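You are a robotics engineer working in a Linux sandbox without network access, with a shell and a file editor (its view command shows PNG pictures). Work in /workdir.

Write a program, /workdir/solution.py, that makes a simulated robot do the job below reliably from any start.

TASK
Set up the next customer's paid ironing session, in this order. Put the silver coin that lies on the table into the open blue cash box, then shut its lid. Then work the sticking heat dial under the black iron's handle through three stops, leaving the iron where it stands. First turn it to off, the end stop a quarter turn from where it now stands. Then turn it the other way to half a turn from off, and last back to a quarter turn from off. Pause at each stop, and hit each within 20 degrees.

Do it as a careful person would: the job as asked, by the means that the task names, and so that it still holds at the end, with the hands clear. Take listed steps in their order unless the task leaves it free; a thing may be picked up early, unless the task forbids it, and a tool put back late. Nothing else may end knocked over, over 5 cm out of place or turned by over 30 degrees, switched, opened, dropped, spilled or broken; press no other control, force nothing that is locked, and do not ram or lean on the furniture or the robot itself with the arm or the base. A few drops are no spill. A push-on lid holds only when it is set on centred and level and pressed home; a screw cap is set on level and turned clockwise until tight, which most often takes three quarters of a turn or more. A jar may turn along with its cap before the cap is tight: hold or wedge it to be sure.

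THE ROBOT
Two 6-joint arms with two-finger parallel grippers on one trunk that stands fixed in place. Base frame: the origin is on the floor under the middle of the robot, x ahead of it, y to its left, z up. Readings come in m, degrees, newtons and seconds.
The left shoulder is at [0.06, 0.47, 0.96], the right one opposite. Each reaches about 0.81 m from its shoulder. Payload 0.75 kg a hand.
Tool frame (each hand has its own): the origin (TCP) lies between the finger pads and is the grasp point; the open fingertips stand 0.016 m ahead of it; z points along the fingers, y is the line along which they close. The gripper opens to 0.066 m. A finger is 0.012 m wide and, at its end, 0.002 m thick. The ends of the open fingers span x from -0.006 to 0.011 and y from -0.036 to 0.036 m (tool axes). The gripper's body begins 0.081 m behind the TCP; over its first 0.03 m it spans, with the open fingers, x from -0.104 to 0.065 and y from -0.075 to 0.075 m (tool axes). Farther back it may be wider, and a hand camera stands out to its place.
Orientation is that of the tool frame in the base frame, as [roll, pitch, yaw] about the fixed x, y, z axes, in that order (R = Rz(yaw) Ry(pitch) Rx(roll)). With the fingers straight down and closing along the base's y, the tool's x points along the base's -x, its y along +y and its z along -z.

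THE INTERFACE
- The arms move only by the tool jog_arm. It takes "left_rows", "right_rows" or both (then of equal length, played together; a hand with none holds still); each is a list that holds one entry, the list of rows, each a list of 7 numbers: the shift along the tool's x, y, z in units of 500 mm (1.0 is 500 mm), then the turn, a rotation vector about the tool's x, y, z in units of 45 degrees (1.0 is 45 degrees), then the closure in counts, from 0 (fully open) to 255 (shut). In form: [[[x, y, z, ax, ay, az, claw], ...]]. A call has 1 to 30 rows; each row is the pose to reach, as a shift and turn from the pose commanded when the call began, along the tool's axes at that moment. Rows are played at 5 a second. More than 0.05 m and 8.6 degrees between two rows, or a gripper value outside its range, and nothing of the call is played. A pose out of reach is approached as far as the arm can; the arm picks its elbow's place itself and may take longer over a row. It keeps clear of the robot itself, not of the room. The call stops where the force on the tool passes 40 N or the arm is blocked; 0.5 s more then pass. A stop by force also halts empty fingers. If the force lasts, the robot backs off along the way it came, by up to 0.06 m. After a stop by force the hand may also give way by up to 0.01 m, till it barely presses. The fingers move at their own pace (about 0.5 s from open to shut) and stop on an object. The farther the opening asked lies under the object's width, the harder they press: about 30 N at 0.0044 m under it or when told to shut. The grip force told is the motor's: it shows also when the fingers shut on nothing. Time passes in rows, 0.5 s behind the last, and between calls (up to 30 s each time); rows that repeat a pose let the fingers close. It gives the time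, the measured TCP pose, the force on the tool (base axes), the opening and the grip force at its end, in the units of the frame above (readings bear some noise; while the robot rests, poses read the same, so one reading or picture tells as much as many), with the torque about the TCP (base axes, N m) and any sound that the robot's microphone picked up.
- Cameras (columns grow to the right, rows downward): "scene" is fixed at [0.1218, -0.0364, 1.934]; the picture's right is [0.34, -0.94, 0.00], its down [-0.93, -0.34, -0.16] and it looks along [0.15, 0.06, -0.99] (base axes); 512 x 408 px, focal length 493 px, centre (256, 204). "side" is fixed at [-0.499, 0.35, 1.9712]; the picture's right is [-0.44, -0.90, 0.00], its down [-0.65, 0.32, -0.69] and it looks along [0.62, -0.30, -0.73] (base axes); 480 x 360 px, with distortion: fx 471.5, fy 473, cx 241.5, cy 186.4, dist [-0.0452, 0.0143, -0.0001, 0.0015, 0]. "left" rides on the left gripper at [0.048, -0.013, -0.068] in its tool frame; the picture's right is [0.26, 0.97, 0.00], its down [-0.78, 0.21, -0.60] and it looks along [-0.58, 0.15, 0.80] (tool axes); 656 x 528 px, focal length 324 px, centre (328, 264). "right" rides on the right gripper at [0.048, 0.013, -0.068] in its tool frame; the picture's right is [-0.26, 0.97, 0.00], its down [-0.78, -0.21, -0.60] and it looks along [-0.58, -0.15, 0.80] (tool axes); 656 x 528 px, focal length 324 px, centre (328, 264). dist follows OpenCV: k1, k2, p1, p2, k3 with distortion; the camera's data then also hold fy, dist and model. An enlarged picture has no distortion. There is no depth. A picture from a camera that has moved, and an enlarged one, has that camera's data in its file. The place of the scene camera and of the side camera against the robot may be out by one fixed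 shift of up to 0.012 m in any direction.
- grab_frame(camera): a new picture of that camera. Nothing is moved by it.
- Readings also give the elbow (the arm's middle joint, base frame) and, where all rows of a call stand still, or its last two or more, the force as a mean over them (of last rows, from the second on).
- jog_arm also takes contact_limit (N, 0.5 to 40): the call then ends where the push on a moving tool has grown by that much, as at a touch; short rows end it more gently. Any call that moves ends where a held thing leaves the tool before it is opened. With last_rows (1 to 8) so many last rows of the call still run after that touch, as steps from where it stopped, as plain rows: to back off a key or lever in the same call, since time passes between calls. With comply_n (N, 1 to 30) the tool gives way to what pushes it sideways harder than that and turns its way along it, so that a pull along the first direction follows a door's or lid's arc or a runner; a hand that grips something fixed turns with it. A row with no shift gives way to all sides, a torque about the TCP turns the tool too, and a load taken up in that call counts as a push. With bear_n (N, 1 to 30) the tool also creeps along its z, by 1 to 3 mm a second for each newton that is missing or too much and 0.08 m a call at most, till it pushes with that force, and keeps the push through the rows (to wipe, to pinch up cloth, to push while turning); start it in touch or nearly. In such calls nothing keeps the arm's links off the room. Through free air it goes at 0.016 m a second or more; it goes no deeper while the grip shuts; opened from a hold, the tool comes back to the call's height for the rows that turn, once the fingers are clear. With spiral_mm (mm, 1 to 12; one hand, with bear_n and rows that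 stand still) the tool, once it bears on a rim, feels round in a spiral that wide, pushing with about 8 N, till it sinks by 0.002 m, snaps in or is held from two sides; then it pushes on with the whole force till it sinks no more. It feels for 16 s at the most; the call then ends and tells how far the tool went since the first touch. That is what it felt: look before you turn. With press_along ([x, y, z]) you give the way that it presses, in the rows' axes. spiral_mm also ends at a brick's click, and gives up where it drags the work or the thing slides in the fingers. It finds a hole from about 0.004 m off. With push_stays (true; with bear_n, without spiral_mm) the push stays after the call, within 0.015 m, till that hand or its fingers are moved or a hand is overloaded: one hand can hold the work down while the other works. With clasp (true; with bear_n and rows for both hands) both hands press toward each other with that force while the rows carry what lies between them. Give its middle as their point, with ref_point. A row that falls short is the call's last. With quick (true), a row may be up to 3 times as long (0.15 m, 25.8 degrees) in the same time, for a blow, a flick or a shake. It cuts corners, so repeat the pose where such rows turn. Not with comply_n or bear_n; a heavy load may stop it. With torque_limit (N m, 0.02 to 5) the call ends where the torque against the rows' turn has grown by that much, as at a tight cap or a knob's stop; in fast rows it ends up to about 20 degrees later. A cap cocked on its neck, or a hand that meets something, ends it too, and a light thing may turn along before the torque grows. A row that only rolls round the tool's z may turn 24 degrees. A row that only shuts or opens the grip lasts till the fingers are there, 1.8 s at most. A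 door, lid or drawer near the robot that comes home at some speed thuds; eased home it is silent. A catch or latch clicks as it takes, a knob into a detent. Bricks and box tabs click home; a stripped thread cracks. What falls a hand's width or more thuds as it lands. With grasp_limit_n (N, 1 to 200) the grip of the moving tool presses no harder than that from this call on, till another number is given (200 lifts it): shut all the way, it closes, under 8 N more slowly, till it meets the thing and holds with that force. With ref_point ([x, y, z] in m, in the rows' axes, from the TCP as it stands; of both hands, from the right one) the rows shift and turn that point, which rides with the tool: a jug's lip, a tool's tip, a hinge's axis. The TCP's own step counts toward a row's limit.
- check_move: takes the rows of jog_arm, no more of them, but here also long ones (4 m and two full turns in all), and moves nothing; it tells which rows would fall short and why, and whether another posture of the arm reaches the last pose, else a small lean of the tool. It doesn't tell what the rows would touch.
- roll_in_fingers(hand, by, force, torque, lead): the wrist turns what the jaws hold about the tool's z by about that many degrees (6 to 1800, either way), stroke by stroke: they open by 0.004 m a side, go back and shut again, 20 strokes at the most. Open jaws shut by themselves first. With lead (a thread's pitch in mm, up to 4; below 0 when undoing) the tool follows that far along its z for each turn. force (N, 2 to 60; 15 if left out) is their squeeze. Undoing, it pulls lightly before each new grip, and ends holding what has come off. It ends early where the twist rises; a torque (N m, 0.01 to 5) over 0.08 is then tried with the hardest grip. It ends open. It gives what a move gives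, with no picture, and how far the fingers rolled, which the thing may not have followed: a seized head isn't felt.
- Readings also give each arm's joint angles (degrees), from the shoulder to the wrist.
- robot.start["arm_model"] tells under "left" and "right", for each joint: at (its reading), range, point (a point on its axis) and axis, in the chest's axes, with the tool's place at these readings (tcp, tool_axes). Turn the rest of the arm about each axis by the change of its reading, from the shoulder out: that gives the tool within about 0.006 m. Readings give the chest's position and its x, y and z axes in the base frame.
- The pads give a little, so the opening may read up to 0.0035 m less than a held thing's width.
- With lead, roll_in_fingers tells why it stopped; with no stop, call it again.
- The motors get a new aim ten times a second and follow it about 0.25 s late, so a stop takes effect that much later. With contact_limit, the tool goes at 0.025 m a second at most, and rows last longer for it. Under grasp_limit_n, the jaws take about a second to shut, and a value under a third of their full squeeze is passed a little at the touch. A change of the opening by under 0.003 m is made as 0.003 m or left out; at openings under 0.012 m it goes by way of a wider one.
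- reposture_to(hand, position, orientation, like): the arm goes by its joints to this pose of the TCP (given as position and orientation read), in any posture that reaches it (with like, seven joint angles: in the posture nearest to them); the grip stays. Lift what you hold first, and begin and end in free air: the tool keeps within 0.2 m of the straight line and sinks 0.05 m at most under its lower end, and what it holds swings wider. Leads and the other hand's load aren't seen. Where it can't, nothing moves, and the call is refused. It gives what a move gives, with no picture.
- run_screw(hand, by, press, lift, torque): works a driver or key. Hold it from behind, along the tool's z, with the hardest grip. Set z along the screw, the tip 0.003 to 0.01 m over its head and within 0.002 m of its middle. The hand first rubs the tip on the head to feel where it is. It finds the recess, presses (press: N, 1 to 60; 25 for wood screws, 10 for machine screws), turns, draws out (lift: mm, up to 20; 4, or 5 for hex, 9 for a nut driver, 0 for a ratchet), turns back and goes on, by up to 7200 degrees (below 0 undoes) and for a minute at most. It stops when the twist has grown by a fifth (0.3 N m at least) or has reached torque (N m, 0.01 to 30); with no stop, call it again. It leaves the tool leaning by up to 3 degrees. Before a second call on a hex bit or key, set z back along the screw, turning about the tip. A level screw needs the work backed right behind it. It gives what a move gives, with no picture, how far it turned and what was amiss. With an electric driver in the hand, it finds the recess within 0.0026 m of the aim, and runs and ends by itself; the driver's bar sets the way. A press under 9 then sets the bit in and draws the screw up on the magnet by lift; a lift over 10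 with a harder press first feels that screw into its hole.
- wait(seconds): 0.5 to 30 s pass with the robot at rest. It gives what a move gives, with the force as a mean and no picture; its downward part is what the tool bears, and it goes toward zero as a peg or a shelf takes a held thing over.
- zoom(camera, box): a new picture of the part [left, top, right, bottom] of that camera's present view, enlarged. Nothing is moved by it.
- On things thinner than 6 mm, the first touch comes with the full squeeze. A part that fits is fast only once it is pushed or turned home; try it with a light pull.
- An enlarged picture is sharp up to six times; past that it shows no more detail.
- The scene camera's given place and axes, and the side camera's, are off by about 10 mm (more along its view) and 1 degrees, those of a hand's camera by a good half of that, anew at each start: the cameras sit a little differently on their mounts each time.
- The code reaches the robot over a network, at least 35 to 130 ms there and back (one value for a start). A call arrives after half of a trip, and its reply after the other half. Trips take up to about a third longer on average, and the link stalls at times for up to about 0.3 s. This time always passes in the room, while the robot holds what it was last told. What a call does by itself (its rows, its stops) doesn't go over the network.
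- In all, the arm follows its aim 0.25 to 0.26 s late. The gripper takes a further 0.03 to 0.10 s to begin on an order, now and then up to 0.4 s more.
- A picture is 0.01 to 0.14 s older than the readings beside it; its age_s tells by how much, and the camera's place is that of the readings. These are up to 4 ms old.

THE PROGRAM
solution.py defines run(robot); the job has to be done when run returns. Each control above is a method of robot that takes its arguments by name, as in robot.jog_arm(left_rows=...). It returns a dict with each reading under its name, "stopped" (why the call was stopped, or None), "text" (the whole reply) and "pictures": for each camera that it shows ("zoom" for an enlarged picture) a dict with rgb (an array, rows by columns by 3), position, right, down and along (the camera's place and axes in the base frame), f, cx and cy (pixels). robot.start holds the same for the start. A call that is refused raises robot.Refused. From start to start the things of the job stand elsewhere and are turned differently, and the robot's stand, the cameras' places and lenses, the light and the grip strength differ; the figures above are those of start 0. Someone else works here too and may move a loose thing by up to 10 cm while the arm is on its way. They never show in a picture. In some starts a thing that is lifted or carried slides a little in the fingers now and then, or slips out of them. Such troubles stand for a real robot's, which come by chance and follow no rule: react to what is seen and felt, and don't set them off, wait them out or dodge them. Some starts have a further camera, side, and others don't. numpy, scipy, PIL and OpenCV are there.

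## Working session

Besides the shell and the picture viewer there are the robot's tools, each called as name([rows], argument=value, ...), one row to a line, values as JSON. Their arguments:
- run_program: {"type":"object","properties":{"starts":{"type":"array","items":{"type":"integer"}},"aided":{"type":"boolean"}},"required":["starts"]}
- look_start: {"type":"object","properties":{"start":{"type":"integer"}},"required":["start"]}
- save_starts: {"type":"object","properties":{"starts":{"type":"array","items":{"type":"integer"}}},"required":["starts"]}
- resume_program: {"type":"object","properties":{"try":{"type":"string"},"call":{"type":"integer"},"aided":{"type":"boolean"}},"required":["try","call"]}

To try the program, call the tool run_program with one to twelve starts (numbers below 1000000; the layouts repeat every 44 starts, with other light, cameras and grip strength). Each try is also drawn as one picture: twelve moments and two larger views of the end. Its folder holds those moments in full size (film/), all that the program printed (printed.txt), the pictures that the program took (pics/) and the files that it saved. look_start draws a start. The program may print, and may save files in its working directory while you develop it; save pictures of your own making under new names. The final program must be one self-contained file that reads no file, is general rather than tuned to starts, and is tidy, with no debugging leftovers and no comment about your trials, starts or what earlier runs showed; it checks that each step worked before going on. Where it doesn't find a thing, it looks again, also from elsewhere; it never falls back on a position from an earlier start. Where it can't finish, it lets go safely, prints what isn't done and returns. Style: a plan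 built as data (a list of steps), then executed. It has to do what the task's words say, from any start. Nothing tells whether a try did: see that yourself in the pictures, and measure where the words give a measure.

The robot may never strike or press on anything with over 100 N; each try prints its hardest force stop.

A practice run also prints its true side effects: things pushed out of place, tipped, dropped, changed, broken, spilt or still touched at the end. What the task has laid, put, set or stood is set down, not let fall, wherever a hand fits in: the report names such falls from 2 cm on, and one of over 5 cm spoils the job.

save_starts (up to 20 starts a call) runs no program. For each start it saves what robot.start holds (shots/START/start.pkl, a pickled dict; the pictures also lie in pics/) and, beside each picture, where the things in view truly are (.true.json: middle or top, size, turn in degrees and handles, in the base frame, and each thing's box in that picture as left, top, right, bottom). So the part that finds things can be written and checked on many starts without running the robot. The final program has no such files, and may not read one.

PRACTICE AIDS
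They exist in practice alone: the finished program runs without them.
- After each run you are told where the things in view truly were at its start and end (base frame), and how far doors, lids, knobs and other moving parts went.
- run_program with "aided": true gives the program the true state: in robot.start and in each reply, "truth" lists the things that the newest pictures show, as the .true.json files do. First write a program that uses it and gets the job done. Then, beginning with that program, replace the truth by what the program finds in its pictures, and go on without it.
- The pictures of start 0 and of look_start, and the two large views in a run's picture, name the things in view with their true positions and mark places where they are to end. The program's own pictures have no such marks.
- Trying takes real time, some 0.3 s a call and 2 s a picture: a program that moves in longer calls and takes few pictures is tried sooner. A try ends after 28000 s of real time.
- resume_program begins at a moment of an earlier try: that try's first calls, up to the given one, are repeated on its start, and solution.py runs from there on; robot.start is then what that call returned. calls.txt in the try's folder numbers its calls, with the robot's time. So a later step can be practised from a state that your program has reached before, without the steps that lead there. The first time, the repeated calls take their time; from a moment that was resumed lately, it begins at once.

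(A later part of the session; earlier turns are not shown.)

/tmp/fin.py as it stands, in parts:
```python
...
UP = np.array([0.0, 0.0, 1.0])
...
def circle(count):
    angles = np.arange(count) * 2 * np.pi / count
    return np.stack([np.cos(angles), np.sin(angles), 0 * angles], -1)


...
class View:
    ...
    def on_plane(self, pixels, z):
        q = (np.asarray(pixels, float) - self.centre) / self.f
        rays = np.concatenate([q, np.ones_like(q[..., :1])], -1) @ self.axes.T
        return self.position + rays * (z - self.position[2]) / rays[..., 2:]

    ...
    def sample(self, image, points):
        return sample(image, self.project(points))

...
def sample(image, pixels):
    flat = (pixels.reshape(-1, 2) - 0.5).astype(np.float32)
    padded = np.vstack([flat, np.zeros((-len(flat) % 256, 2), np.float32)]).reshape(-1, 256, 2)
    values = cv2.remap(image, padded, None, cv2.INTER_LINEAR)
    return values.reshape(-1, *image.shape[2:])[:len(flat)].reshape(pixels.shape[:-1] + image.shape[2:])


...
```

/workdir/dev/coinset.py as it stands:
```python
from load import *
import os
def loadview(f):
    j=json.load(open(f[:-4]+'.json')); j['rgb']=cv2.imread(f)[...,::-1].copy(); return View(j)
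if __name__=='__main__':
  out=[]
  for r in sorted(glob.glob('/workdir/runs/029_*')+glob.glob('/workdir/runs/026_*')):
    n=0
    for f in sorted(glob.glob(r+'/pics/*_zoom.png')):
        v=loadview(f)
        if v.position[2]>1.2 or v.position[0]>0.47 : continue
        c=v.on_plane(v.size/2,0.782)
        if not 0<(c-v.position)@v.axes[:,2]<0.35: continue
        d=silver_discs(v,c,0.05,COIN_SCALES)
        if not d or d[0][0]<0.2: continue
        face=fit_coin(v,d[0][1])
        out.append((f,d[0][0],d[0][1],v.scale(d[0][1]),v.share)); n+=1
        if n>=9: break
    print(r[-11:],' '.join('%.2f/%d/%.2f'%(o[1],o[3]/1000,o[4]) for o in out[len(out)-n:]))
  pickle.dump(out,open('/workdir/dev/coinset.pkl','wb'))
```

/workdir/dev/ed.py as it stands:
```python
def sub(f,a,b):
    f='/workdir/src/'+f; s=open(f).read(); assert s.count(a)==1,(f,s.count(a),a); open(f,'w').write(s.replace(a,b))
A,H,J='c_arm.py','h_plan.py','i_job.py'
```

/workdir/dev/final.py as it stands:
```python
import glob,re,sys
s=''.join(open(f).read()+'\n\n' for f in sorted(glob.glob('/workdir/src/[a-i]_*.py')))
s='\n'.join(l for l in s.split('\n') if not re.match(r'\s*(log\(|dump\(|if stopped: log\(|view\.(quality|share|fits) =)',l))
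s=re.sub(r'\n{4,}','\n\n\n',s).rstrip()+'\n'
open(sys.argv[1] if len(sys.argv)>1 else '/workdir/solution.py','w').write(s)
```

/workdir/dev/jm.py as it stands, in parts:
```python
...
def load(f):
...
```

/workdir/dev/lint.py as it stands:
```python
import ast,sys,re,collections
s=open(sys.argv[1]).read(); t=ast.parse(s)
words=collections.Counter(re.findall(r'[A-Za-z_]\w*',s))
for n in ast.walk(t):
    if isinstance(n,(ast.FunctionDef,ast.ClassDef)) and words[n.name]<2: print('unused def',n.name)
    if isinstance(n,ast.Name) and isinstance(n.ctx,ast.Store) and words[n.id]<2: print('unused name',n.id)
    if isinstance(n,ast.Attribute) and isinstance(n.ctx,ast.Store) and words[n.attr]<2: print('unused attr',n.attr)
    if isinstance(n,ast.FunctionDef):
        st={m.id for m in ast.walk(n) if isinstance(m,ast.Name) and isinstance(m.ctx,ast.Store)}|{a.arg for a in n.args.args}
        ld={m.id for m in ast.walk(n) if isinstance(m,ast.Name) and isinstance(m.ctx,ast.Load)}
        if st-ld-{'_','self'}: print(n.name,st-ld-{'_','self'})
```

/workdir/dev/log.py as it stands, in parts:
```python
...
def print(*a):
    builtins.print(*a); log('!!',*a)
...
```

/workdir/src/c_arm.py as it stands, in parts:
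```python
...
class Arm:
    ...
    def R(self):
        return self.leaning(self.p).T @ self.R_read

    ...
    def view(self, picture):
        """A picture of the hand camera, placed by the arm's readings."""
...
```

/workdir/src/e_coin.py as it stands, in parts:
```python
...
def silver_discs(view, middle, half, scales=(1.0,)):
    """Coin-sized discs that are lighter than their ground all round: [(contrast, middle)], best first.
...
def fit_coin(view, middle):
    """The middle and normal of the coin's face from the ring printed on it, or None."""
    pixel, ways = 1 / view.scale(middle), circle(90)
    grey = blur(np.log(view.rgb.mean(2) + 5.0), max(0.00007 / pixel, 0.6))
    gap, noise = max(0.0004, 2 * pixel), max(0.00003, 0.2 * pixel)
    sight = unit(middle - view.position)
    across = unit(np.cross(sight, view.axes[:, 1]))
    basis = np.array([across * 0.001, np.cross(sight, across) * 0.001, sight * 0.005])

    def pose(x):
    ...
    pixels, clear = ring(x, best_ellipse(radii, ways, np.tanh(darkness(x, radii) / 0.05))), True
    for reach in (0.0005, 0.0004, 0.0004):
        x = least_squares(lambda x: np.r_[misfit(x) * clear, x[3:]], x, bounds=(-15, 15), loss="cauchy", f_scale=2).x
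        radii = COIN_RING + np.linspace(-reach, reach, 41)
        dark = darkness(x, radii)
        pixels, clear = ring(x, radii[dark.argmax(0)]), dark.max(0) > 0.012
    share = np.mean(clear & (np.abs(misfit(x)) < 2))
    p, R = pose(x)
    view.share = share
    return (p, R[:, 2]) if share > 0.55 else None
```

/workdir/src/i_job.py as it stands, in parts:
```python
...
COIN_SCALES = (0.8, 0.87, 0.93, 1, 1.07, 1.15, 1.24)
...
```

```bash
cd /workdir/dev && cat > /tmp/e.py <<'EOF'
import sys; sys.path.insert(0,'/workdir/dev')
from ed import *
E='e_coin.py'
sub(E,'''    view.share = share
    return (p, R[:, 2]) if share > 0.55 else None
''','''    view.share = share
    red, _, blue = view.sample(view.rgb, p + ways * 0.007).mean(0) + 9
    return (p, R[:, 2]) if share > 0.55 and red < 1.65 * blue else None
''')
sub(E,'''"""The middle and normal of the coin's face from the ring printed on it, or None."""''','''"""The middle and normal of a coin's face from the ring printed on it; None if there is none or it is copper."""''')
EOF
python3 /tmp/e.py; cat > e29.py <<'EOF'
from coinset import *
import random
for n in (27,43,60):
    v=loadview('/workdir/runs/060_start1003/pics/%03d_zoom.png'%n); c=v.on_plane(v.size/2,0.777)
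    d=silver_discs(v,c,0.03,COIN_SCALES); print(n,[(round(a,2),b) for a,b in d[:2]],[bool(fit_coin(v,m)) for _,m in d[:3]])
    if d: print('   around',[bool(fit_coin(v,m)) for m in fit_coin(v,d[0][1])[0]+[0.002,0.003,0.002]+np.vstack([0*UP,circle(6)*0.004])])
S=pickle.load(open('coinset.pkl','rb')); random.seed(1); lost=0; fp=[]; t=time.time()
for f,con,mid,sc,share in random.sample(S,50):
    v=loadview(f); d=silver_discs(v,mid,0.03,COIN_SCALES); face=d and fit_coin(v,d[0][1])
    if bool(face)!=(share>0.55): print('changed',f[-30:],share,v.share,d[:1])
    for w in circle(3)*0.028:
        fit_coin(v,mid+w); fp.append(v.share)
print(np.sort(fp)[-5:],time.time()-t)
EOF
python3 e29.py
```

```text
27 [(np.float32(0.13), array([0.4703, 0.0826, 0.7821]))] [True]
   around [False, False, False, False, False, True, True]
43 [(np.float32(0.12), array([0.4705, 0.0834, 0.782 ]))] [True]
   around [False, False, False, False, False, True, True]
60 [(np.float32(0.12), array([0.4712, 0.0825, 0.7821]))] [True]
   around [False, False, False, False, False, True, True]
changed /026_start18/pics/060_zoom.png 0.34444444444444444 0.9444444444444444 [(np.float32(0.51790243), array([0.3964, 0.1612, 0.7979]))]
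changed /026_start13/pics/016_zoom.png 0.4222222222222222 1.0 [(np.float32(0.5379186), array([ 0.3318, -0.1477,  0.7899]))]
changed /029_start33/pics/015_zoom.png 0.5444444444444444 0.9666666666666667 [(np.float32(0.47101477), array([ 0.4153, -0.0884,  0.782 ]))]
changed /029_start33/pics/047_zoom.png 0.36666666666666664 0.9222222222222223 [(np.float32(0.7024184), array([ 0.2914, -0.0221,  0.7976]))]
changed s/029_start8/pics/013_zoom.png 0.35555555555555557 0.8777777777777778 [(np.float32(0.43769205), array([0.2926, 0.0687, 0.7979]))]
changed /026_start14/pics/016_zoom.png 0.5333333333333333 0.9333333333333333 [(np.float32(0.6437936), array([ 0.4372, -0.1997,  0.782 ]))]
changed /029_start26/pics/021_zoom.png 0.4111111111111111 0.9666666666666667 [(np.float32(0.6836757), array([0.2957, 0.0376, 0.7981]))]
changed /029_start26/pics/063_zoom.png 0.4 0.9333333333333333 [(np.float32(0.6782866), array([0.2988, 0.0391, 0.7964]))]
changed /029_start40/pics/011_zoom.png 0.43333333333333335 0.9666666666666667 [(np.float32(0.49668992), array([ 0.3732, -0.197 ,  0.782 ]))]
changed s/029_start1/pics/024_zoom.png 0.4222222222222222 0.8444444444444444 [(np.float32(0.26272905), array([0.4669, 0.0405, 0.797 ]))]
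changed /026_start10/pics/047_zoom.png 0.4777777777777778 0.9333333333333333 [(np.float32(0.73397386), array([ 0.4658, -0.0429,  0.782 ]))]
changed /029_start35/pics/068_zoom.png 0.2222222222222222 0.6777777777777778 [(np.float32(0.3952104), array([0.4649, 0.0663, 0.8084]))]
changed /026_start22/pics/049_zoom.png 0.37777777777777777 0.9555555555555556 [(np.float32(0.55470204), array([0.3246, 0.229 , 0.7933]))]
changed /029_start24/pics/069_zoom.png 0.36666666666666664 0.9555555555555556 [(np.float32(0.41887242), array([0.2928, 0.0778, 0.782 ]))]
changed /029_start37/pics/056_zoom.png 0.5444444444444444 0.8333333333333334 [(np.float32(0.7231112), array([ 0.2804, -0.071 ,  0.7922]))]
changed /029_start35/pics/035_zoom.png 0.18888888888888888 0.7777777777777778 [(np.float32(0.39351857), array([0.4651, 0.0666, 0.808 ]))]
changed s/026_start3/pics/016_zoom.png 0.5444444444444444 0.8111111111111111 [(np.float32(0.8015497), array([0.4701, 0.0516, 0.7927]))]
changed /029_start26/pics/034_zoom.png 0.37777777777777777 0.9888888888888889 [(np.float32(0.6911158), array([0.2992, 0.039 , 0.7965]))]
changed /029_start35/pics/079_zoom.png 0.45555555555555555 0.8666666666666667 [(np.float32(0.35907963), array([0.4694, 0.0859, 0.7663]))]
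changed /029_start37/pics/053_zoom.png 0.43333333333333335 0.9333333333333333 [(np.float32(0.6703538), array([ 0.2781, -0.0735,  0.7966]))]
changed /029_start24/pics/053_zoom.png 0.4222222222222222 0.9555555555555556 [(np.float32(0.42471537), array([0.2927, 0.0779, 0.782 ]))]
changed /026_start20/pics/032_zoom.png 0.4111111111111111 0.9111111111111111 [(np.float32(0.43811315), array([0.3433, 0.0251, 0.785 ]))]
changed /026_start13/pics/012_zoom.png 0.35555555555555557 0.9222222222222223 [(np.float32(0.6753429), array([ 0.3324, -0.1445,  0.7954]))]
[0.2333 0.2333 0.2444 0.2556 0.2778] 22.60765504837036
```

```bash
cd /workdir && python3 dev/final.py && python3 dev/lint.py solution.py; awk 'length>120' solution.py; md5sum solution.py
```

```text
254815d6b8cdc08ccd70cd22ade7506b  solution.py
```

run_program(starts=[1003], aided=true)

```text
start 1003: the program ran to its end; ended at 364 s after 193 calls; force stops 0; side effects: none; picture: runs/061_start1003/film.png
truly, at the start (base frame, m): coin middle [0.474, 0.088, 0.781], turned -171.0 degrees; cash box middle [0.338, 0.23, 0.806], turned -105.0 degrees; cash box lid middle [0.464, 0.197, 0.914], turned to 105.0 degrees (shut 0.0, open 105.0); iron's heat dial middle [0.628, -0.166, 0.832], turned to 90.0 degrees (shut 0.0, open 270.0); coin middle [0.358, 0.284, 0.785], turned -96.0 degrees
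truly, at the end (base frame, m): coin middle [0.332, 0.205, 0.785], turned -153.0 degrees; cash box middle [0.338, 0.23, 0.806], turned -105.0 degrees; cash box lid middle [0.336, 0.231, 0.856], turned to -0.0 degrees (shut 0.0, open 105.0); iron's heat dial middle [0.628, -0.166, 0.832], turned to 86.9 degrees (shut 0.0, open 270.0)
truly, parts that move: cash box lid turns from 0 (shut) to 105 (open) degrees: 105 at the start, -0 to 105 on the way, -0 at the end; iron's heat dial turns from 0 (shut) to 270 (open) degrees: 90 at the start, -0 to 179.6 on the way, 86.9 at the end
Done.
```

run_program(starts=[1012,1013,1014,1015,1016,1017,1018,1019,1020,1021,1022,1023])

```text
start 1012: the program ran to its end; ended at 33 s after 15 calls; force stops 0; side effects: none; picture: runs/062_start1012/film.png
truly, at the start (base frame, m): coin middle [0.274, 0.12, 0.781], turned -59.0 degrees; cash box middle [0.28, 0.324, 0.806], turned 95.0 degrees; cash box lid middle [0.282, 0.324, 0.856], turned to -0.0 degrees (shut 0.0, open 105.0); iron's heat dial middle [0.584, -0.261, 0.832], turned to 90.0 degrees (shut 0.0, open 270.0)
truly, at the end (base frame, m): coin middle [0.274, 0.12, 0.781], turned -59.0 degrees; cash box middle [0.28, 0.324, 0.806], turned 95.0 degrees; cash box lid middle [0.282, 0.324, 0.856], turned to -0.0 degrees (shut 0.0, open 105.0); iron's heat dial middle [0.584, -0.261, 0.832], turned to 90.0 degrees (shut 0.0, open 270.0)
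truly, parts that move: cash box lid turns from 0 (shut) to 105 (open) degrees: -0 at the start, -0 to -0 on the way, -0 at the end; iron's heat dial turns from 0 (shut) to 270 (open) degrees: 90 at the start, 90 to 90 on the way, 90 at the end
Trying to find the cash box open: its lid is shut.
Trying to find the cash box open: its lid is shut.
Not done: find the cash box open; put the coin into the cash box; shut the lid; turn the dial to off; turn the dial to half a turn from off; turn the dial back to a quarter turn from off; take the hands clear.

start 1013: the program ran to its end; ended at 445 s after 241 calls; force stops 0; side effects: coin was let fall 5 cm into its place; picture: runs/062_start1013/film.png
truly, at the start (base frame, m): coin middle [0.46, 0.048, 0.781], turned -97.0 degrees; cash box middle [0.367, 0.246, 0.806], turned 159.0 degrees; cash box lid middle [0.321, 0.124, 0.914], turned to 105.0 degrees (shut 0.0, open 105.0); iron's heat dial middle [0.586, -0.211, 0.832], turned to 90.0 degrees (shut 0.0, open 270.0); coin middle [0.419, 0.221, 0.785], turned 169.0 degrees
truly, at the end (base frame, m): coin middle [0.372, 0.253, 0.785], turned 3.0 degrees; cash box middle [0.367, 0.246, 0.806], turned 159.0 degrees; cash box lid middle [0.368, 0.248, 0.856], turned to -0.0 degrees (shut 0.0, open 105.0); iron's heat dial middle [0.586, -0.211, 0.832], turned to 86.7 degrees (shut 0.0, open 270.0)
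truly, parts that move: cash box lid turns from 0 (shut) to 105 (open) degrees: 105 at the start, -0 to 105 on the way, -0 at the end; iron's heat dial turns from 0 (shut) to 270 (open) degrees: 90 at the start, -0 to 178.5 on the way, 86.7 at the end
Trying to put the coin into the cash box: the left arm was stopped: stopped in row 30 (left hand): the held thing left the tool; the commanded pose is now the measured one.
Done.

start 1014: the program ran to its end; ended at 285 s after 170 calls; force stops 0; side effects: none; picture: runs/062_start1014/film.png
truly, at the start (base frame, m): coin middle [0.365, -0.137, 0.781], turned -47.0 degrees; cash box middle [0.423, 0.054, 0.807], turned -15.0 degrees; cash box lid middle [0.456, 0.18, 0.914], turned to 105.0 degrees (shut 0.0, open 105.0); iron's heat dial middle [0.654, -0.333, 0.832], turned to 90.0 degrees (shut 0.0, open 270.0); coin middle [0.369, 0.074, 0.785], turned -6.0 degrees
truly, at the end (base frame, m): coin middle [0.42, 0.049, 0.785], turned -70.0 degrees; cash box middle [0.423, 0.054, 0.806], turned -15.0 degrees; cash box lid middle [0.422, 0.052, 0.856], turned to -0.0 degrees (shut 0.0, open 105.0); iron's heat dial middle [0.654, -0.333, 0.832], turned to 90.2 degrees (shut 0.0, open 270.0)
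truly, parts that move: cash box lid turns from 0 (shut) to 105 (open) degrees: 105 at the start, -0 to 105 on the way, -0 at the end; iron's heat dial turns from 0 (shut) to 270 (open) degrees: 90 at the start, -0 to 181.4 on the way, 90.2 at the end
Done.

start 1015: the program ran to its end; ended at 298 s after 179 calls; force stops 0; side effects: none; picture: runs/062_start1015/film.png
truly, at the start (base frame, m): coin middle [0.477, 0.046, 0.781], turned 158.0 degrees; cash box middle [0.343, 0.347, 0.806], turned -105.0 degrees; cash box lid middle [0.469, 0.314, 0.914], turned to 105.0 degrees (shut 0.0, open 105.0); iron's heat dial middle [0.564, -0.297, 0.832], turned to 90.0 degrees (shut 0.0, open 270.0); coin middle [0.363, 0.401, 0.785], turned -96.0 degrees
truly, at the end (base frame, m): coin middle [0.342, 0.323, 0.785], turned 43.0 degrees; cash box middle [0.343, 0.347, 0.806], turned -105.0 degrees; cash box lid middle [0.341, 0.348, 0.856], turned to -0.0 degrees (shut 0.0, open 105.0); iron's heat dial middle [0.564, -0.297, 0.832], turned to 89.0 degrees (shut 0.0, open 270.0)
truly, parts that move: cash box lid turns from 0 (shut) to 105 (open) degrees: 105 at the start, -0 to 105 on the way, -0 at the end; iron's heat dial turns from 0 (shut) to 270 (open) degrees: 90 at the start, -0 to 176.2 on the way, 89 at the end
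Done.

start 1016: the program ran to its end; ended at 314 s after 196 calls; force stops 0; side effects: none; picture: runs/062_start1016/film.png
truly, at the start (base frame, m): coin middle [0.292, -0.023, 0.781], turned 109.0 degrees; cash box middle [0.354, 0.295, 0.806], turned 7.0 degrees; cash box lid middle [0.337, 0.424, 0.914], turned to 105.0 degrees (shut 0.0, open 105.0); iron's heat dial middle [0.57, -0.194, 0.832], turned to 90.0 degrees (shut 0.0, open 270.0); coin middle [0.296, 0.293, 0.785], turned 17.0 degrees; iron rest middle [0.56, 0.6, 0.793], turned -90.0 degrees; cream trousers middle [0.553, -0.67, 0.775], its own corners (two of the hem, then the upper outer ends) [[0.186, -0.904, 0.754], [0.299, -1.092, 0.754], [0.928, -0.334, 0.782], [0.795, -0.227, 0.786]], the middle of its top edge [0.861, -0.281, 0.791], 56% lying open; iron middle [0.575, -0.18, 0.834], turned 69.0 degrees
truly, at the end (base frame, m): coin middle [0.354, 0.29, 0.785], turned 122.0 degrees; cash box middle [0.354, 0.295, 0.806], turned 8.0 degrees; cash box lid middle [0.354, 0.293, 0.856], turned to -0.0 degrees (shut 0.0, open 105.0); iron's heat dial middle [0.57, -0.194, 0.832], turned to 84.8 degrees (shut 0.0, open 270.0)
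truly, parts that move: cash box lid turns from 0 (shut) to 105 (open) degrees: 105 at the start, -0 to 105 on the way, -0 at the end; iron's heat dial turns from 0 (shut) to 270 (open) degrees: 90 at the start, -0 to 179.9 on the way, 84.8 at the end
Done.

start 1017: the program ran to its end; ended at 318 s after 183 calls; force stops 0; side effects: none; picture: runs/062_start1017/film.png
truly, at the start (base frame, m): coin middle [0.465, 0.068, 0.781], turned 45.0 degrees; cash box middle [0.431, 0.288, 0.806], turned 91.0 degrees; cash box lid middle [0.301, 0.286, 0.914], turned to 105.0 degrees (shut 0.0, open 105.0); iron's heat dial middle [0.586, -0.183, 0.832], turned to 90.0 degrees (shut 0.0, open 270.0); coin middle [0.427, 0.231, 0.785], turned 100.0 degrees
truly, at the end (base frame, m): coin middle [0.428, 0.296, 0.785], turned 42.0 degrees; cash box middle [0.431, 0.288, 0.806], turned 91.0 degrees; cash box lid middle [0.433, 0.288, 0.856], turned to -0.0 degrees (shut 0.0, open 105.0); iron's heat dial middle [0.59, -0.183, 0.832], turned to 88.1 degrees (shut 0.0, open 270.0)
truly, parts that move: cash box lid turns from 0 (shut) to 105 (open) degrees: 105 at the start, -0 to 105 on the way, -0 at the end; iron's heat dial turns from 0 (shut) to 270 (open) degrees: 90 at the start, -0 to 177.1 on the way, 88.1 at the end
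Trying to put the coin into the cash box: the coin is not where it was.
Done.

start 1018: the program ran to its end; ended at 330 s after 195 calls; force stops 0; side effects: none; picture: runs/062_start1018/film.png
truly, at the start (base frame, m): coin middle [0.455, -0.124, 0.781], turned -100.0 degrees; cash box middle [0.44, 0.16, 0.806], turned 29.0 degrees; cash box lid middle [0.377, 0.273, 0.914], turned to 105.0 degrees (shut 0.0, open 105.0); iron's heat dial middle [0.644, -0.172, 0.832], turned to 90.0 degrees (shut 0.0, open 270.0); coin middle [0.387, 0.136, 0.785], turned 38.0 degrees
truly, at the end (base frame, m): coin middle [0.439, 0.159, 0.785], turned -44.0 degrees; cash box middle [0.44, 0.16, 0.806], turned 29.0 degrees; cash box lid middle [0.441, 0.158, 0.856], turned to -0.0 degrees (shut 0.0, open 105.0); iron's heat dial middle [0.644, -0.172, 0.832], turned to 89.4 degrees (shut 0.0, open 270.0)
truly, parts that move: cash box lid turns from 0 (shut) to 105 (open) degrees: 105 at the start, -0 to 105 on the way, -0 at the end; iron's heat dial turns from 0 (shut) to 270 (open) degrees: 90 at the start, 0.8 to 178.4 on the way, 89.4 at the end
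Done.

start 1019: the program ran to its end; ended at 279 s after 175 calls; force stops 0; side effects: none; picture: runs/062_start1019/film.png
truly, at the start (base frame, m): coin middle [0.342, -0.102, 0.781], turned -6.0 degrees; cash box middle [0.421, 0.273, 0.806], turned 107.0 degrees; cash box lid middle [0.296, 0.236, 0.914], turned to 105.0 degrees (shut 0.0, open 105.0); iron's heat dial middle [0.625, -0.262, 0.832], turned to 90.0 degrees (shut 0.0, open 270.0); coin middle [0.432, 0.217, 0.785], turned 116.0 degrees
truly, at the end (base frame, m): coin middle [0.418, 0.279, 0.785], turned 26.0 degrees; cash box middle [0.421, 0.273, 0.806], turned 107.0 degrees; cash box lid middle [0.423, 0.274, 0.856], turned to -0.0 degrees (shut 0.0, open 105.0); iron's heat dial middle [0.626, -0.262, 0.832], turned to 85.4 degrees (shut 0.0, open 270.0)
truly, parts that move: cash box lid turns from 0 (shut) to 105 (open) degrees: 105 at the start, -0 to 105 on the way, -0 at the end; iron's heat dial turns from 0 (shut) to 270 (open) degrees: 90 at the start, -0 to 176.4 on the way, 85.4 at the end
Done.

start 1020: the program ran to its end; ended at 371 s after 203 calls; force stops 0; side effects: none; picture: runs/062_start1020/film.png
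truly, at the start (base frame, m): coin middle [0.298, 0.07, 0.781], turned 21.0 degrees; cash box middle [0.369, 0.307, 0.806], turned 144.0 degrees; cash box lid middle [0.293, 0.201, 0.914], turned to 105.0 degrees (shut 0.0, open 105.0); iron's heat dial middle [0.6, -0.267, 0.832], turned to 90.0 degrees (shut 0.0, open 270.0); coin middle [0.413, 0.269, 0.785], turned 154.0 degrees
truly, at the end (base frame, m): cash box middle [0.369, 0.307, 0.806], turned 144.0 degrees; cash box lid middle [0.37, 0.309, 0.856], turned to -0.0 degrees (shut 0.0, open 105.0); iron's heat dial middle [0.6, -0.267, 0.832], turned to 92.3 degrees (shut 0.0, open 270.0)
truly, parts that move: cash box lid turns from 0 (shut) to 105 (open) degrees: 105 at the start, -0 to 105 on the way, -0 at the end; iron's heat dial turns from 0 (shut) to 270 (open) degrees: 90 at the start, -0 to 184.2 on the way, 92.3 at the end
Trying to put the coin into the cash box: the left arm was stopped: stopped in row 11 (left hand): the held thing left the tool; the commanded pose is now the measured one.
Done.

start 1021: the program ran to its end; ended at 267 s after 173 calls; force stops 0; side effects: none; picture: runs/062_start1021/film.png
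truly, at the start (base frame, m): coin middle [0.466, -0.04, 0.781], turned 12.0 degrees; cash box middle [0.36, 0.21, 0.806], turned 81.0 degrees; cash box lid middle [0.232, 0.23, 0.914], turned to 105.0 degrees (shut 0.0, open 105.0); iron's heat dial middle [0.62, -0.336, 0.832], turned to 90.0 degrees (shut 0.0, open 270.0); coin middle [0.346, 0.154, 0.785], turned 91.0 degrees
truly, at the end (base frame, m): coin middle [0.359, 0.212, 0.785], turned 27.0 degrees; cash box middle [0.36, 0.21, 0.806], turned 81.0 degrees; cash box lid middle [0.362, 0.21, 0.856], turned to -0.0 degrees (shut 0.0, open 105.0); iron's heat dial middle [0.62, -0.336, 0.832], turned to 91.7 degrees (shut 0.0, open 270.0)
truly, parts that move: cash box lid turns from 0 (shut) to 105 (open) degrees: 105 at the start, -0 to 105 on the way, -0 at the end; iron's heat dial turns from 0 (shut) to 270 (open) degrees: 90 at the start, -0 to 181.7 on the way, 91.7 at the end
Done.

start 1022: the program ran to its end; ended at 350 s after 206 calls; force stops 0; side effects: none; picture: runs/062_start1022/film.png
truly, at the start (base frame, m): coin middle [0.447, -0.04, 0.781], turned 39.0 degrees; cash box middle [0.333, 0.156, 0.806], turned -56.0 degrees; cash box lid middle [0.441, 0.228, 0.914], turned to 105.0 degrees (shut 0.0, open 105.0); iron's heat dial middle [0.589, -0.285, 0.832], turned to 90.0 degrees (shut 0.0, open 270.0); coin middle [0.305, 0.207, 0.785], turned -47.0 degrees
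truly, at the end (base frame, m): coin middle [0.338, 0.16, 0.785], turned -7.0 degrees; cash box middle [0.333, 0.156, 0.806], turned -56.0 degrees; cash box lid middle [0.331, 0.155, 0.856], turned to -0.0 degrees (shut 0.0, open 105.0); iron's heat dial middle [0.591, -0.284, 0.832], turned to 87.9 degrees (shut 0.0, open 270.0)
truly, parts that move: cash box lid turns from 0 (shut) to 105 (open) degrees: 105 at the start, -0 to 105 on the way, -0 at the end; iron's heat dial turns from 0 (shut) to 270 (open) degrees: 90 at the start, 0 to 181.7 on the way, 87.9 at the end
Trying to put the coin into the cash box: the right arm was stopped: stopped in row 10 (right hand): the held thing left the tool; the commanded pose is now the measured one.
Done.

start 1023: the program ran to its end; ended at 323 s after 206 calls; force stops 0; side effects: none; picture: runs/062_start1023/film.png
truly, at the start (base frame, m): coin middle [0.423, -0.102, 0.781], turned 159.0 degrees; cash box middle [0.342, 0.256, 0.806], turned -41.0 degrees; cash box lid middle [0.428, 0.354, 0.914], turned to 105.0 degrees (shut 0.0, open 105.0); iron's heat dial middle [0.577, -0.234, 0.832], turned to 90.0 degrees (shut 0.0, open 270.0); coin middle [0.302, 0.298, 0.785], turned -32.0 degrees
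truly, at the end (base frame, m): coin middle [0.356, 0.235, 0.785], turned 106.0 degrees; cash box middle [0.342, 0.256, 0.806], turned -41.0 degrees; cash box lid middle [0.341, 0.254, 0.856], turned to -0.0 degrees (shut 0.0, open 105.0); iron's heat dial middle [0.577, -0.234, 0.832], turned to 88.6 degrees (shut 0.0, open 270.0)
truly, parts that move: cash box lid turns from 0 (shut) to 105 (open) degrees: 105 at the start, -0 to 105 on the way, -0 at the end; iron's heat dial turns from 0 (shut) to 270 (open) degrees: 90 at the start, -0 to 178.4 on the way, 88.6 at the end
Trying to put the coin into the cash box: the left arm was stopped: stopped in row 4 (left hand): the held thing left the tool; the commanded pose is now the measured one.
Done.
```

```bash
cd /workdir && md5sum solution.py && ls runs/062_start1020 runs/062_start1020/film runs/062_start1020/pics | head -100 && cat runs/062_start1020/printed.txt && cat runs/062_start1013/printed.txt
```

```text
254815d6b8cdc08ccd70cd22ade7506b  solution.py
runs/062_start1020:
calls.txt
film
film.png
pics
printed.txt
solution.py

runs/062_start1020/film:
00_0s.png
01_19s.png
02_53s.png
03_83s.png
04_107s.png
05_134s.png
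06_162s.png
07_197s.png
08_232s.png
09_274s.png
10_320s.png
11_371s.png

runs/062_start1020/pics:
000_left.json
000_left.png
000_right.json
000_right.png
000_scene.json
000_scene.png
000_side.json
000_side.png
003_left.json
003_left.png
005_left.json
005_left.png
008_right.json
008_right.png
010_right.json
010_right.png
011_zoom.json
011_zoom.png
013_zoom.json
013_zoom.png
014_zoom.json
014_zoom.png
017_right.json
017_right.png
019_right.json
019_right.png
022_zoom.json
022_zoom.png
025_zoom.json
025_zoom.png
029_left.json
029_left.png
032_zoom.json
032_zoom.png
037_zoom.json
037_zoom.png
040_zoom.json
040_zoom.png
043_zoom.json
043_zoom.png
049_zoom.json
049_zoom.png
056_left.json
056_left.png
059_zoom.json
059_zoom.png
063_zoom.json
063_zoom.png
066_zoom.json
066_zoom.png
069_zoom.json
069_zoom.png
073_zoom.json
073_zoom.png
085_zoom.json
085_zoom.png
087_left.json
087_left.png
090_left.json
090_left.png
101_left.json
101_left.png
104_zoom.json
104_zoom.png
107_zoom.json
107_zoom.png
119_zoom.json
119_zoom.png
131_zoom.json
131_zoom.png
143_zoom.json
143_zoom.png
145_zoom.json
145_zoom.png
157_zoom.json
157_zoom.png
169_zoom.json
Trying to put the coin into the cash box: the left arm was stopped: stopped in row 11 (left hand): the held thing left the tool; the commanded pose is now the measured one.
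Done.
Trying to put the coin into the cash box: the left arm was stopped: stopped in row 30 (left hand): the held thing left the tool; the commanded pose is now the measured one.
Done.
```

View /workdir/runs/062_start1020/film.png

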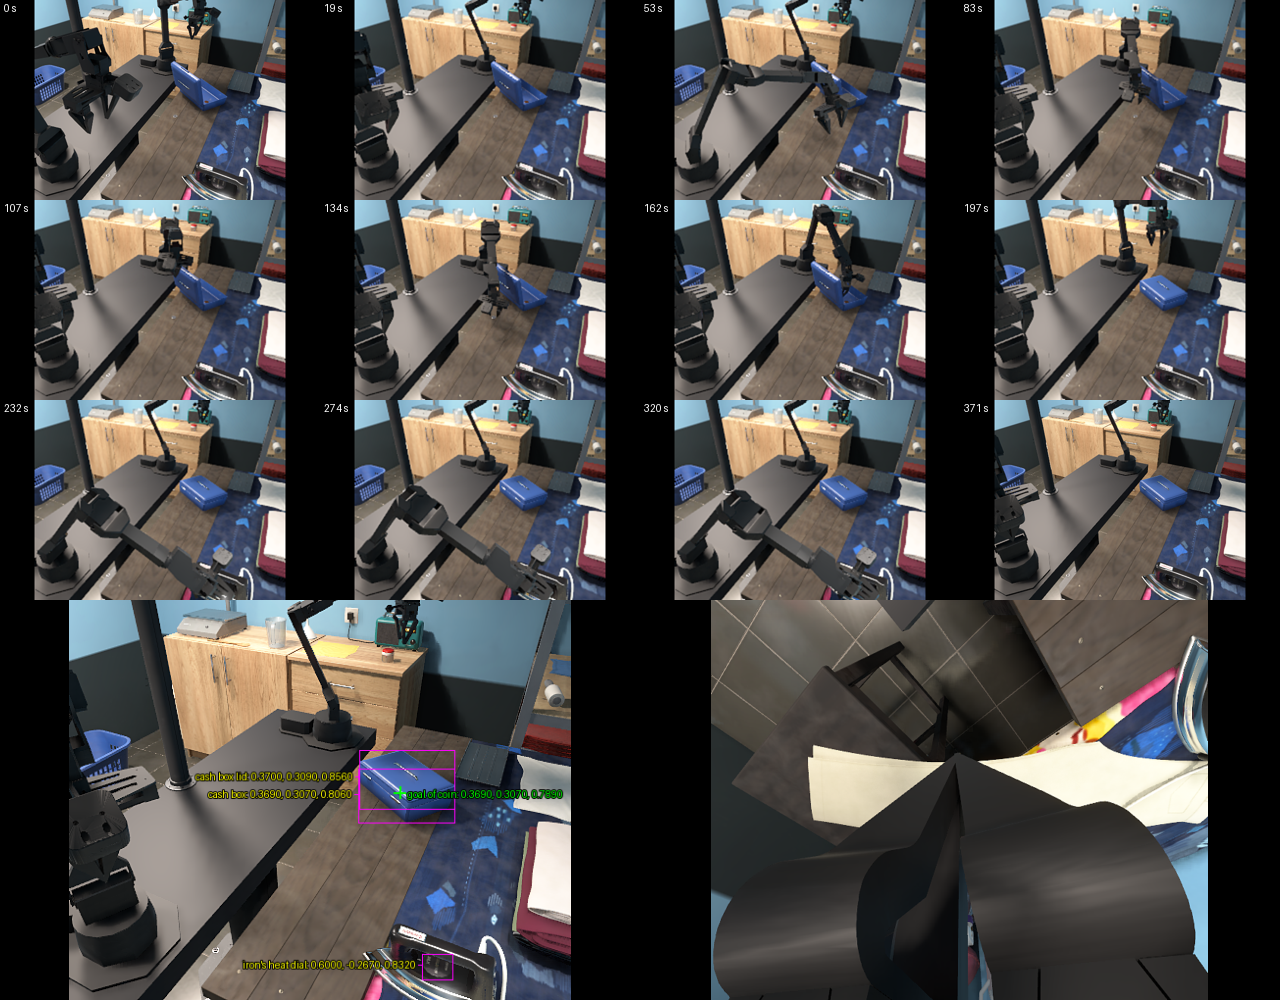

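```bash
cd /workdir && cat runs/062_start1020/calls.txt | cut -c1-170 | sed -n 28,95p; python3 - <<'E'
from PIL import Image, ImageDraw
import glob
fs=[f for f in sorted(glob.glob('runs/062_start1020/pics/*.png')) if 29<=int(f.split('/')[-1][:3])<=90]
W=400
sheet=Image.new('RGB',(W*4,330*((len(fs)+3)//4)))
for i,f in enumerate(fs):
    im=Image.open(f).convert('RGB'); im.thumbnail((W,330))
    ImageDraw.Draw(im).text((5,5),f.split('/')[-1],fill=(255,255,0))
    sheet.paste(im,((i%4)*W,(i//4)*330))
sheet.save('/tmp/s1020.png')
E
```

```text
28 84.0 s zoom
29 85.8 s jog_arm
30 86.8 s jog_arm
31 86.9 s zoom
32 88.3 s jog_arm
33 88.4 s zoom
34 89.7 s jog_arm
35 90.7 s jog_arm
36 91.7 s jog_arm
37 94.5 s jog_arm
38 94.6 s zoom
39 95.7 s jog_arm
40 97.1 s jog_arm
41 98.4 s jog_arm
42 107.1 s jog_arm
43 112.7 s jog_arm
44 112.7 s grab_frame
45 118.5 s jog_arm
46 118.6 s zoom
47 126.2 s jog_arm
48 127.2 s jog_arm
49 127.3 s zoom
50 129.1 s jog_arm
51 130.1 s jog_arm
52 130.2 s zoom
53 131.6 s jog_arm
54 132.5 s jog_arm
55 132.6 s zoom
56 134.1 s jog_arm
57 136.8 s jog_arm
58 136.9 s zoom
59 138.1 s jog_arm
60 139.5 s jog_arm
61 140.7 s jog_arm
62 150.8 s jog_arm
63 157.4 s jog_arm
64 161.6 s jog_arm
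65 162.6 s jog_arm
66 163.8 s jog_arm
67 166.2 s jog_arm
68 166.3 s zoom
69 169.6 s jog_arm
70 169.6 s grab_frame
71 172.8 s jog_arm
72 172.9 s grab_frame
73 180.4 s jog_arm
74 181.8 s jog_arm
75 183.4 s jog_arm
76 185.4 s jog_arm
77 187.4 s jog_arm
78 189.4 s jog_arm
79 191.8 s jog_arm
80 196.8 s jog_arm
81 196.9 s grab_frame
82 201.5 s jog_arm
83 206.1 s jog_arm
84 206.2 s zoom
85 207.9 s jog_arm
86 208.0 s zoom
87 209.7 s jog_arm
88 211.2 s jog_arm
89 212.4 s jog_arm
90 213.4 s jog_arm
91 215.0 s jog_arm
92 216.6 s jog_arm
93 218.2 s jog_arm
94 219.8 s jog_arm
95 221.4 s jog_arm
```

View /tmp/s1020.png

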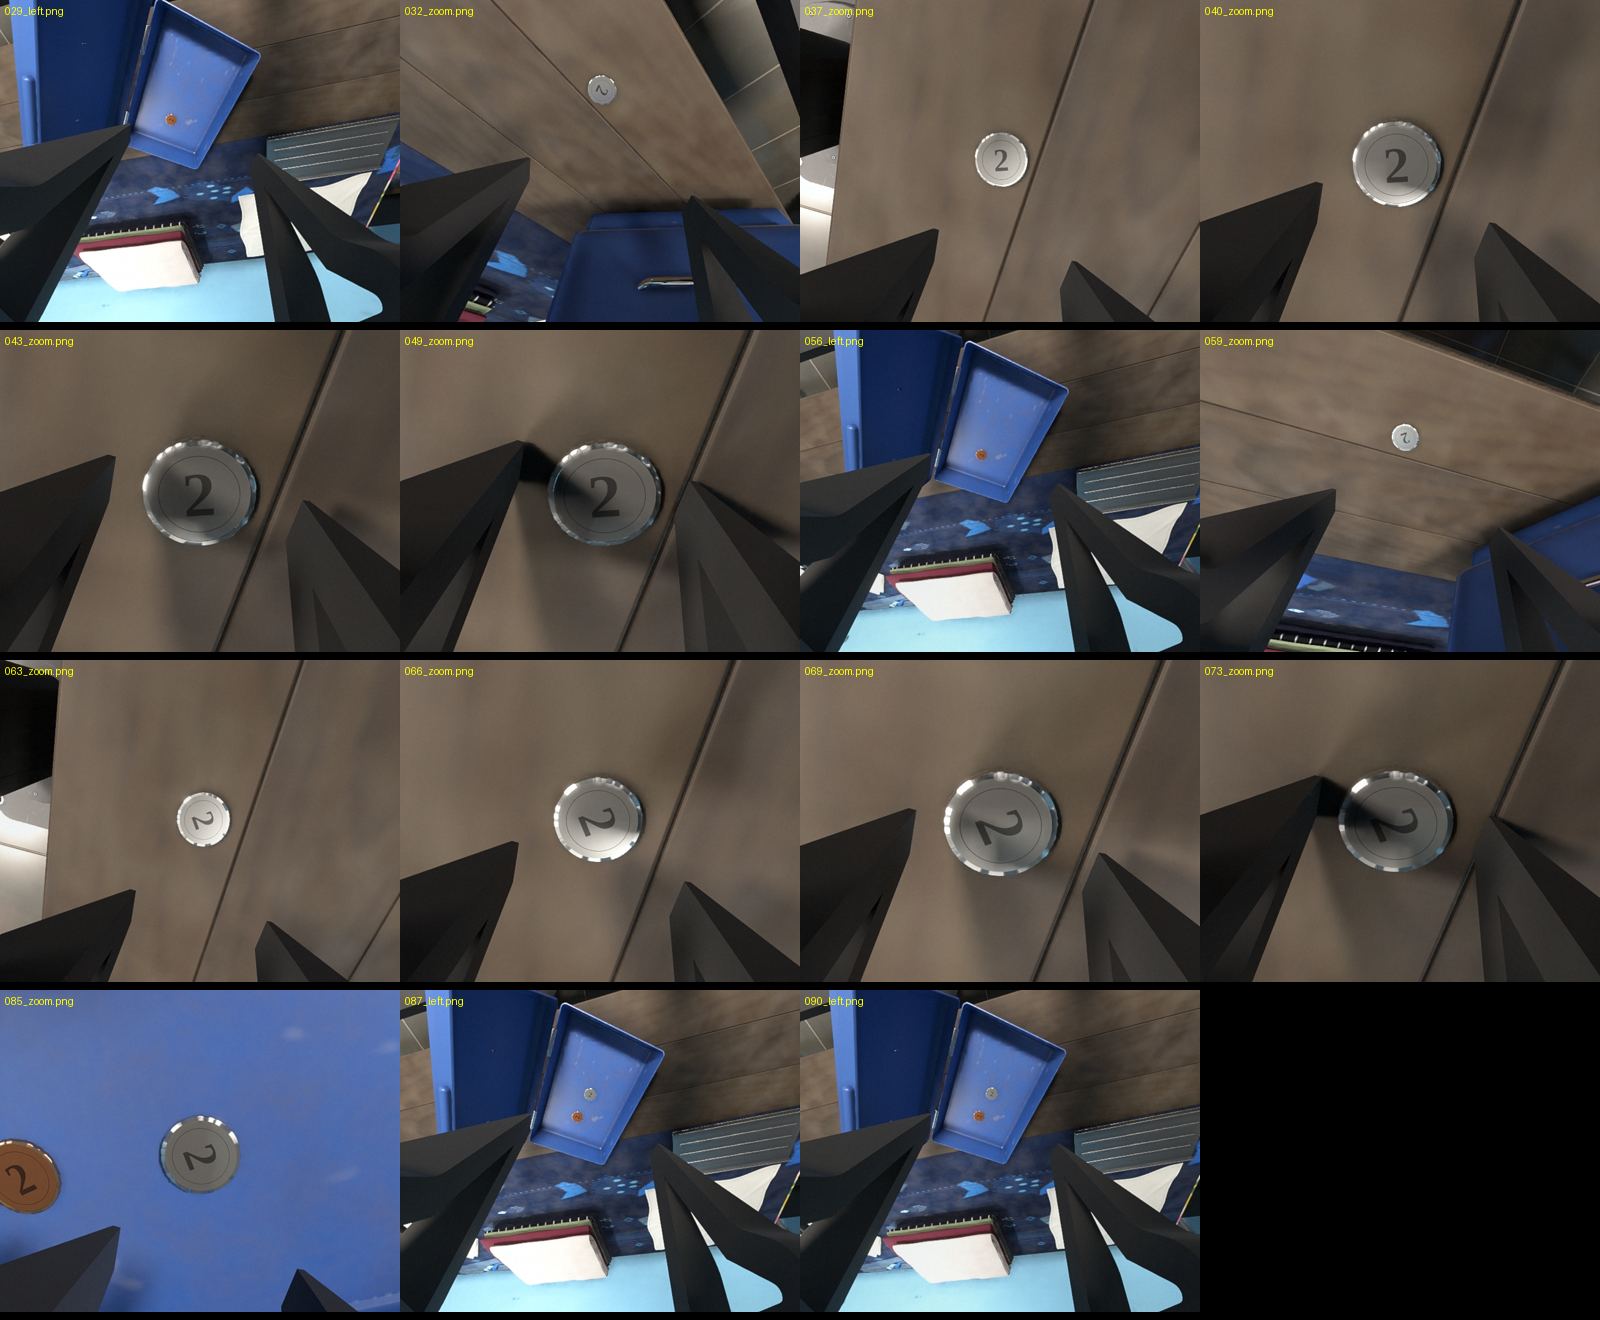

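```bash
cd /workdir && cat runs/062_start1013/calls.txt | cut -c1-170 | sed -n 25,75p; python3 - <<'E'
from PIL import Image, ImageDraw
import glob
fs=[f for f in sorted(glob.glob('runs/062_start1013/pics/*.png')) if 25<=int(f.split('/')[-1][:3])<=100][:16]
W=400
sheet=Image.new('RGB',(W*4,330*((len(fs)+3)//4)))
for i,f in enumerate(fs):
    im=Image.open(f).convert('RGB'); im.thumbnail((W,330))
    ImageDraw.Draw(im).text((5,5),f.split('/')[-1],fill=(255,255,0))
    sheet.paste(im,((i%4)*W,(i//4)*330))
sheet.save('/tmp/s1013.png')
E
wc -l src/*.py solution.py
```

```text
25 68.6 s jog_arm
26 69.6 s jog_arm
27 72.1 s jog_arm
28 76.7 s jog_arm
29 79.1 s jog_arm
30 96.3 s jog_arm
31 96.4 s grab_frame
32 100.9 s jog_arm
33 100.9 s grab_frame
34 105.4 s jog_arm
35 105.5 s zoom
36 109.1 s jog_arm
37 110.1 s jog_arm
38 111.0 s jog_arm
39 111.1 s zoom
40 112.9 s jog_arm
41 112.9 s zoom
42 114.3 s jog_arm
43 115.3 s jog_arm
44 116.2 s jog_arm
45 116.3 s zoom
46 117.6 s jog_arm
47 118.6 s jog_arm
48 119.5 s jog_arm
49 122.9 s jog_arm
50 123.0 s zoom
51 124.1 s jog_arm
52 125.4 s jog_arm
53 126.8 s jog_arm
54 138.7 s jog_arm
55 143.1 s jog_arm
56 144.0 s jog_arm
57 145.2 s jog_arm
58 147.6 s jog_arm
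59 147.6 s zoom
60 157.7 s jog_arm
61 161.2 s jog_arm
62 161.3 s grab_frame
63 166.9 s jog_arm
64 167.0 s zoom
65 170.5 s jog_arm
66 171.4 s jog_arm
67 171.5 s zoom
68 173.3 s jog_arm
69 173.4 s zoom
70 174.8 s jog_arm
71 174.8 s zoom
72 176.1 s jog_arm
73 177.4 s jog_arm
74 180.0 s jog_arm
75 180.0 s zoom
    98 src/a_base.py
   127 src/b_view.py
   303 src/c_arm.py
   100 src/d_dial.py
    92 src/e_coin.py
   167 src/f_box.py
    52 src/g_iron.py
   132 src/h_plan.py
   496 src/i_job.py
  1537 solution.py
  3104 total
```

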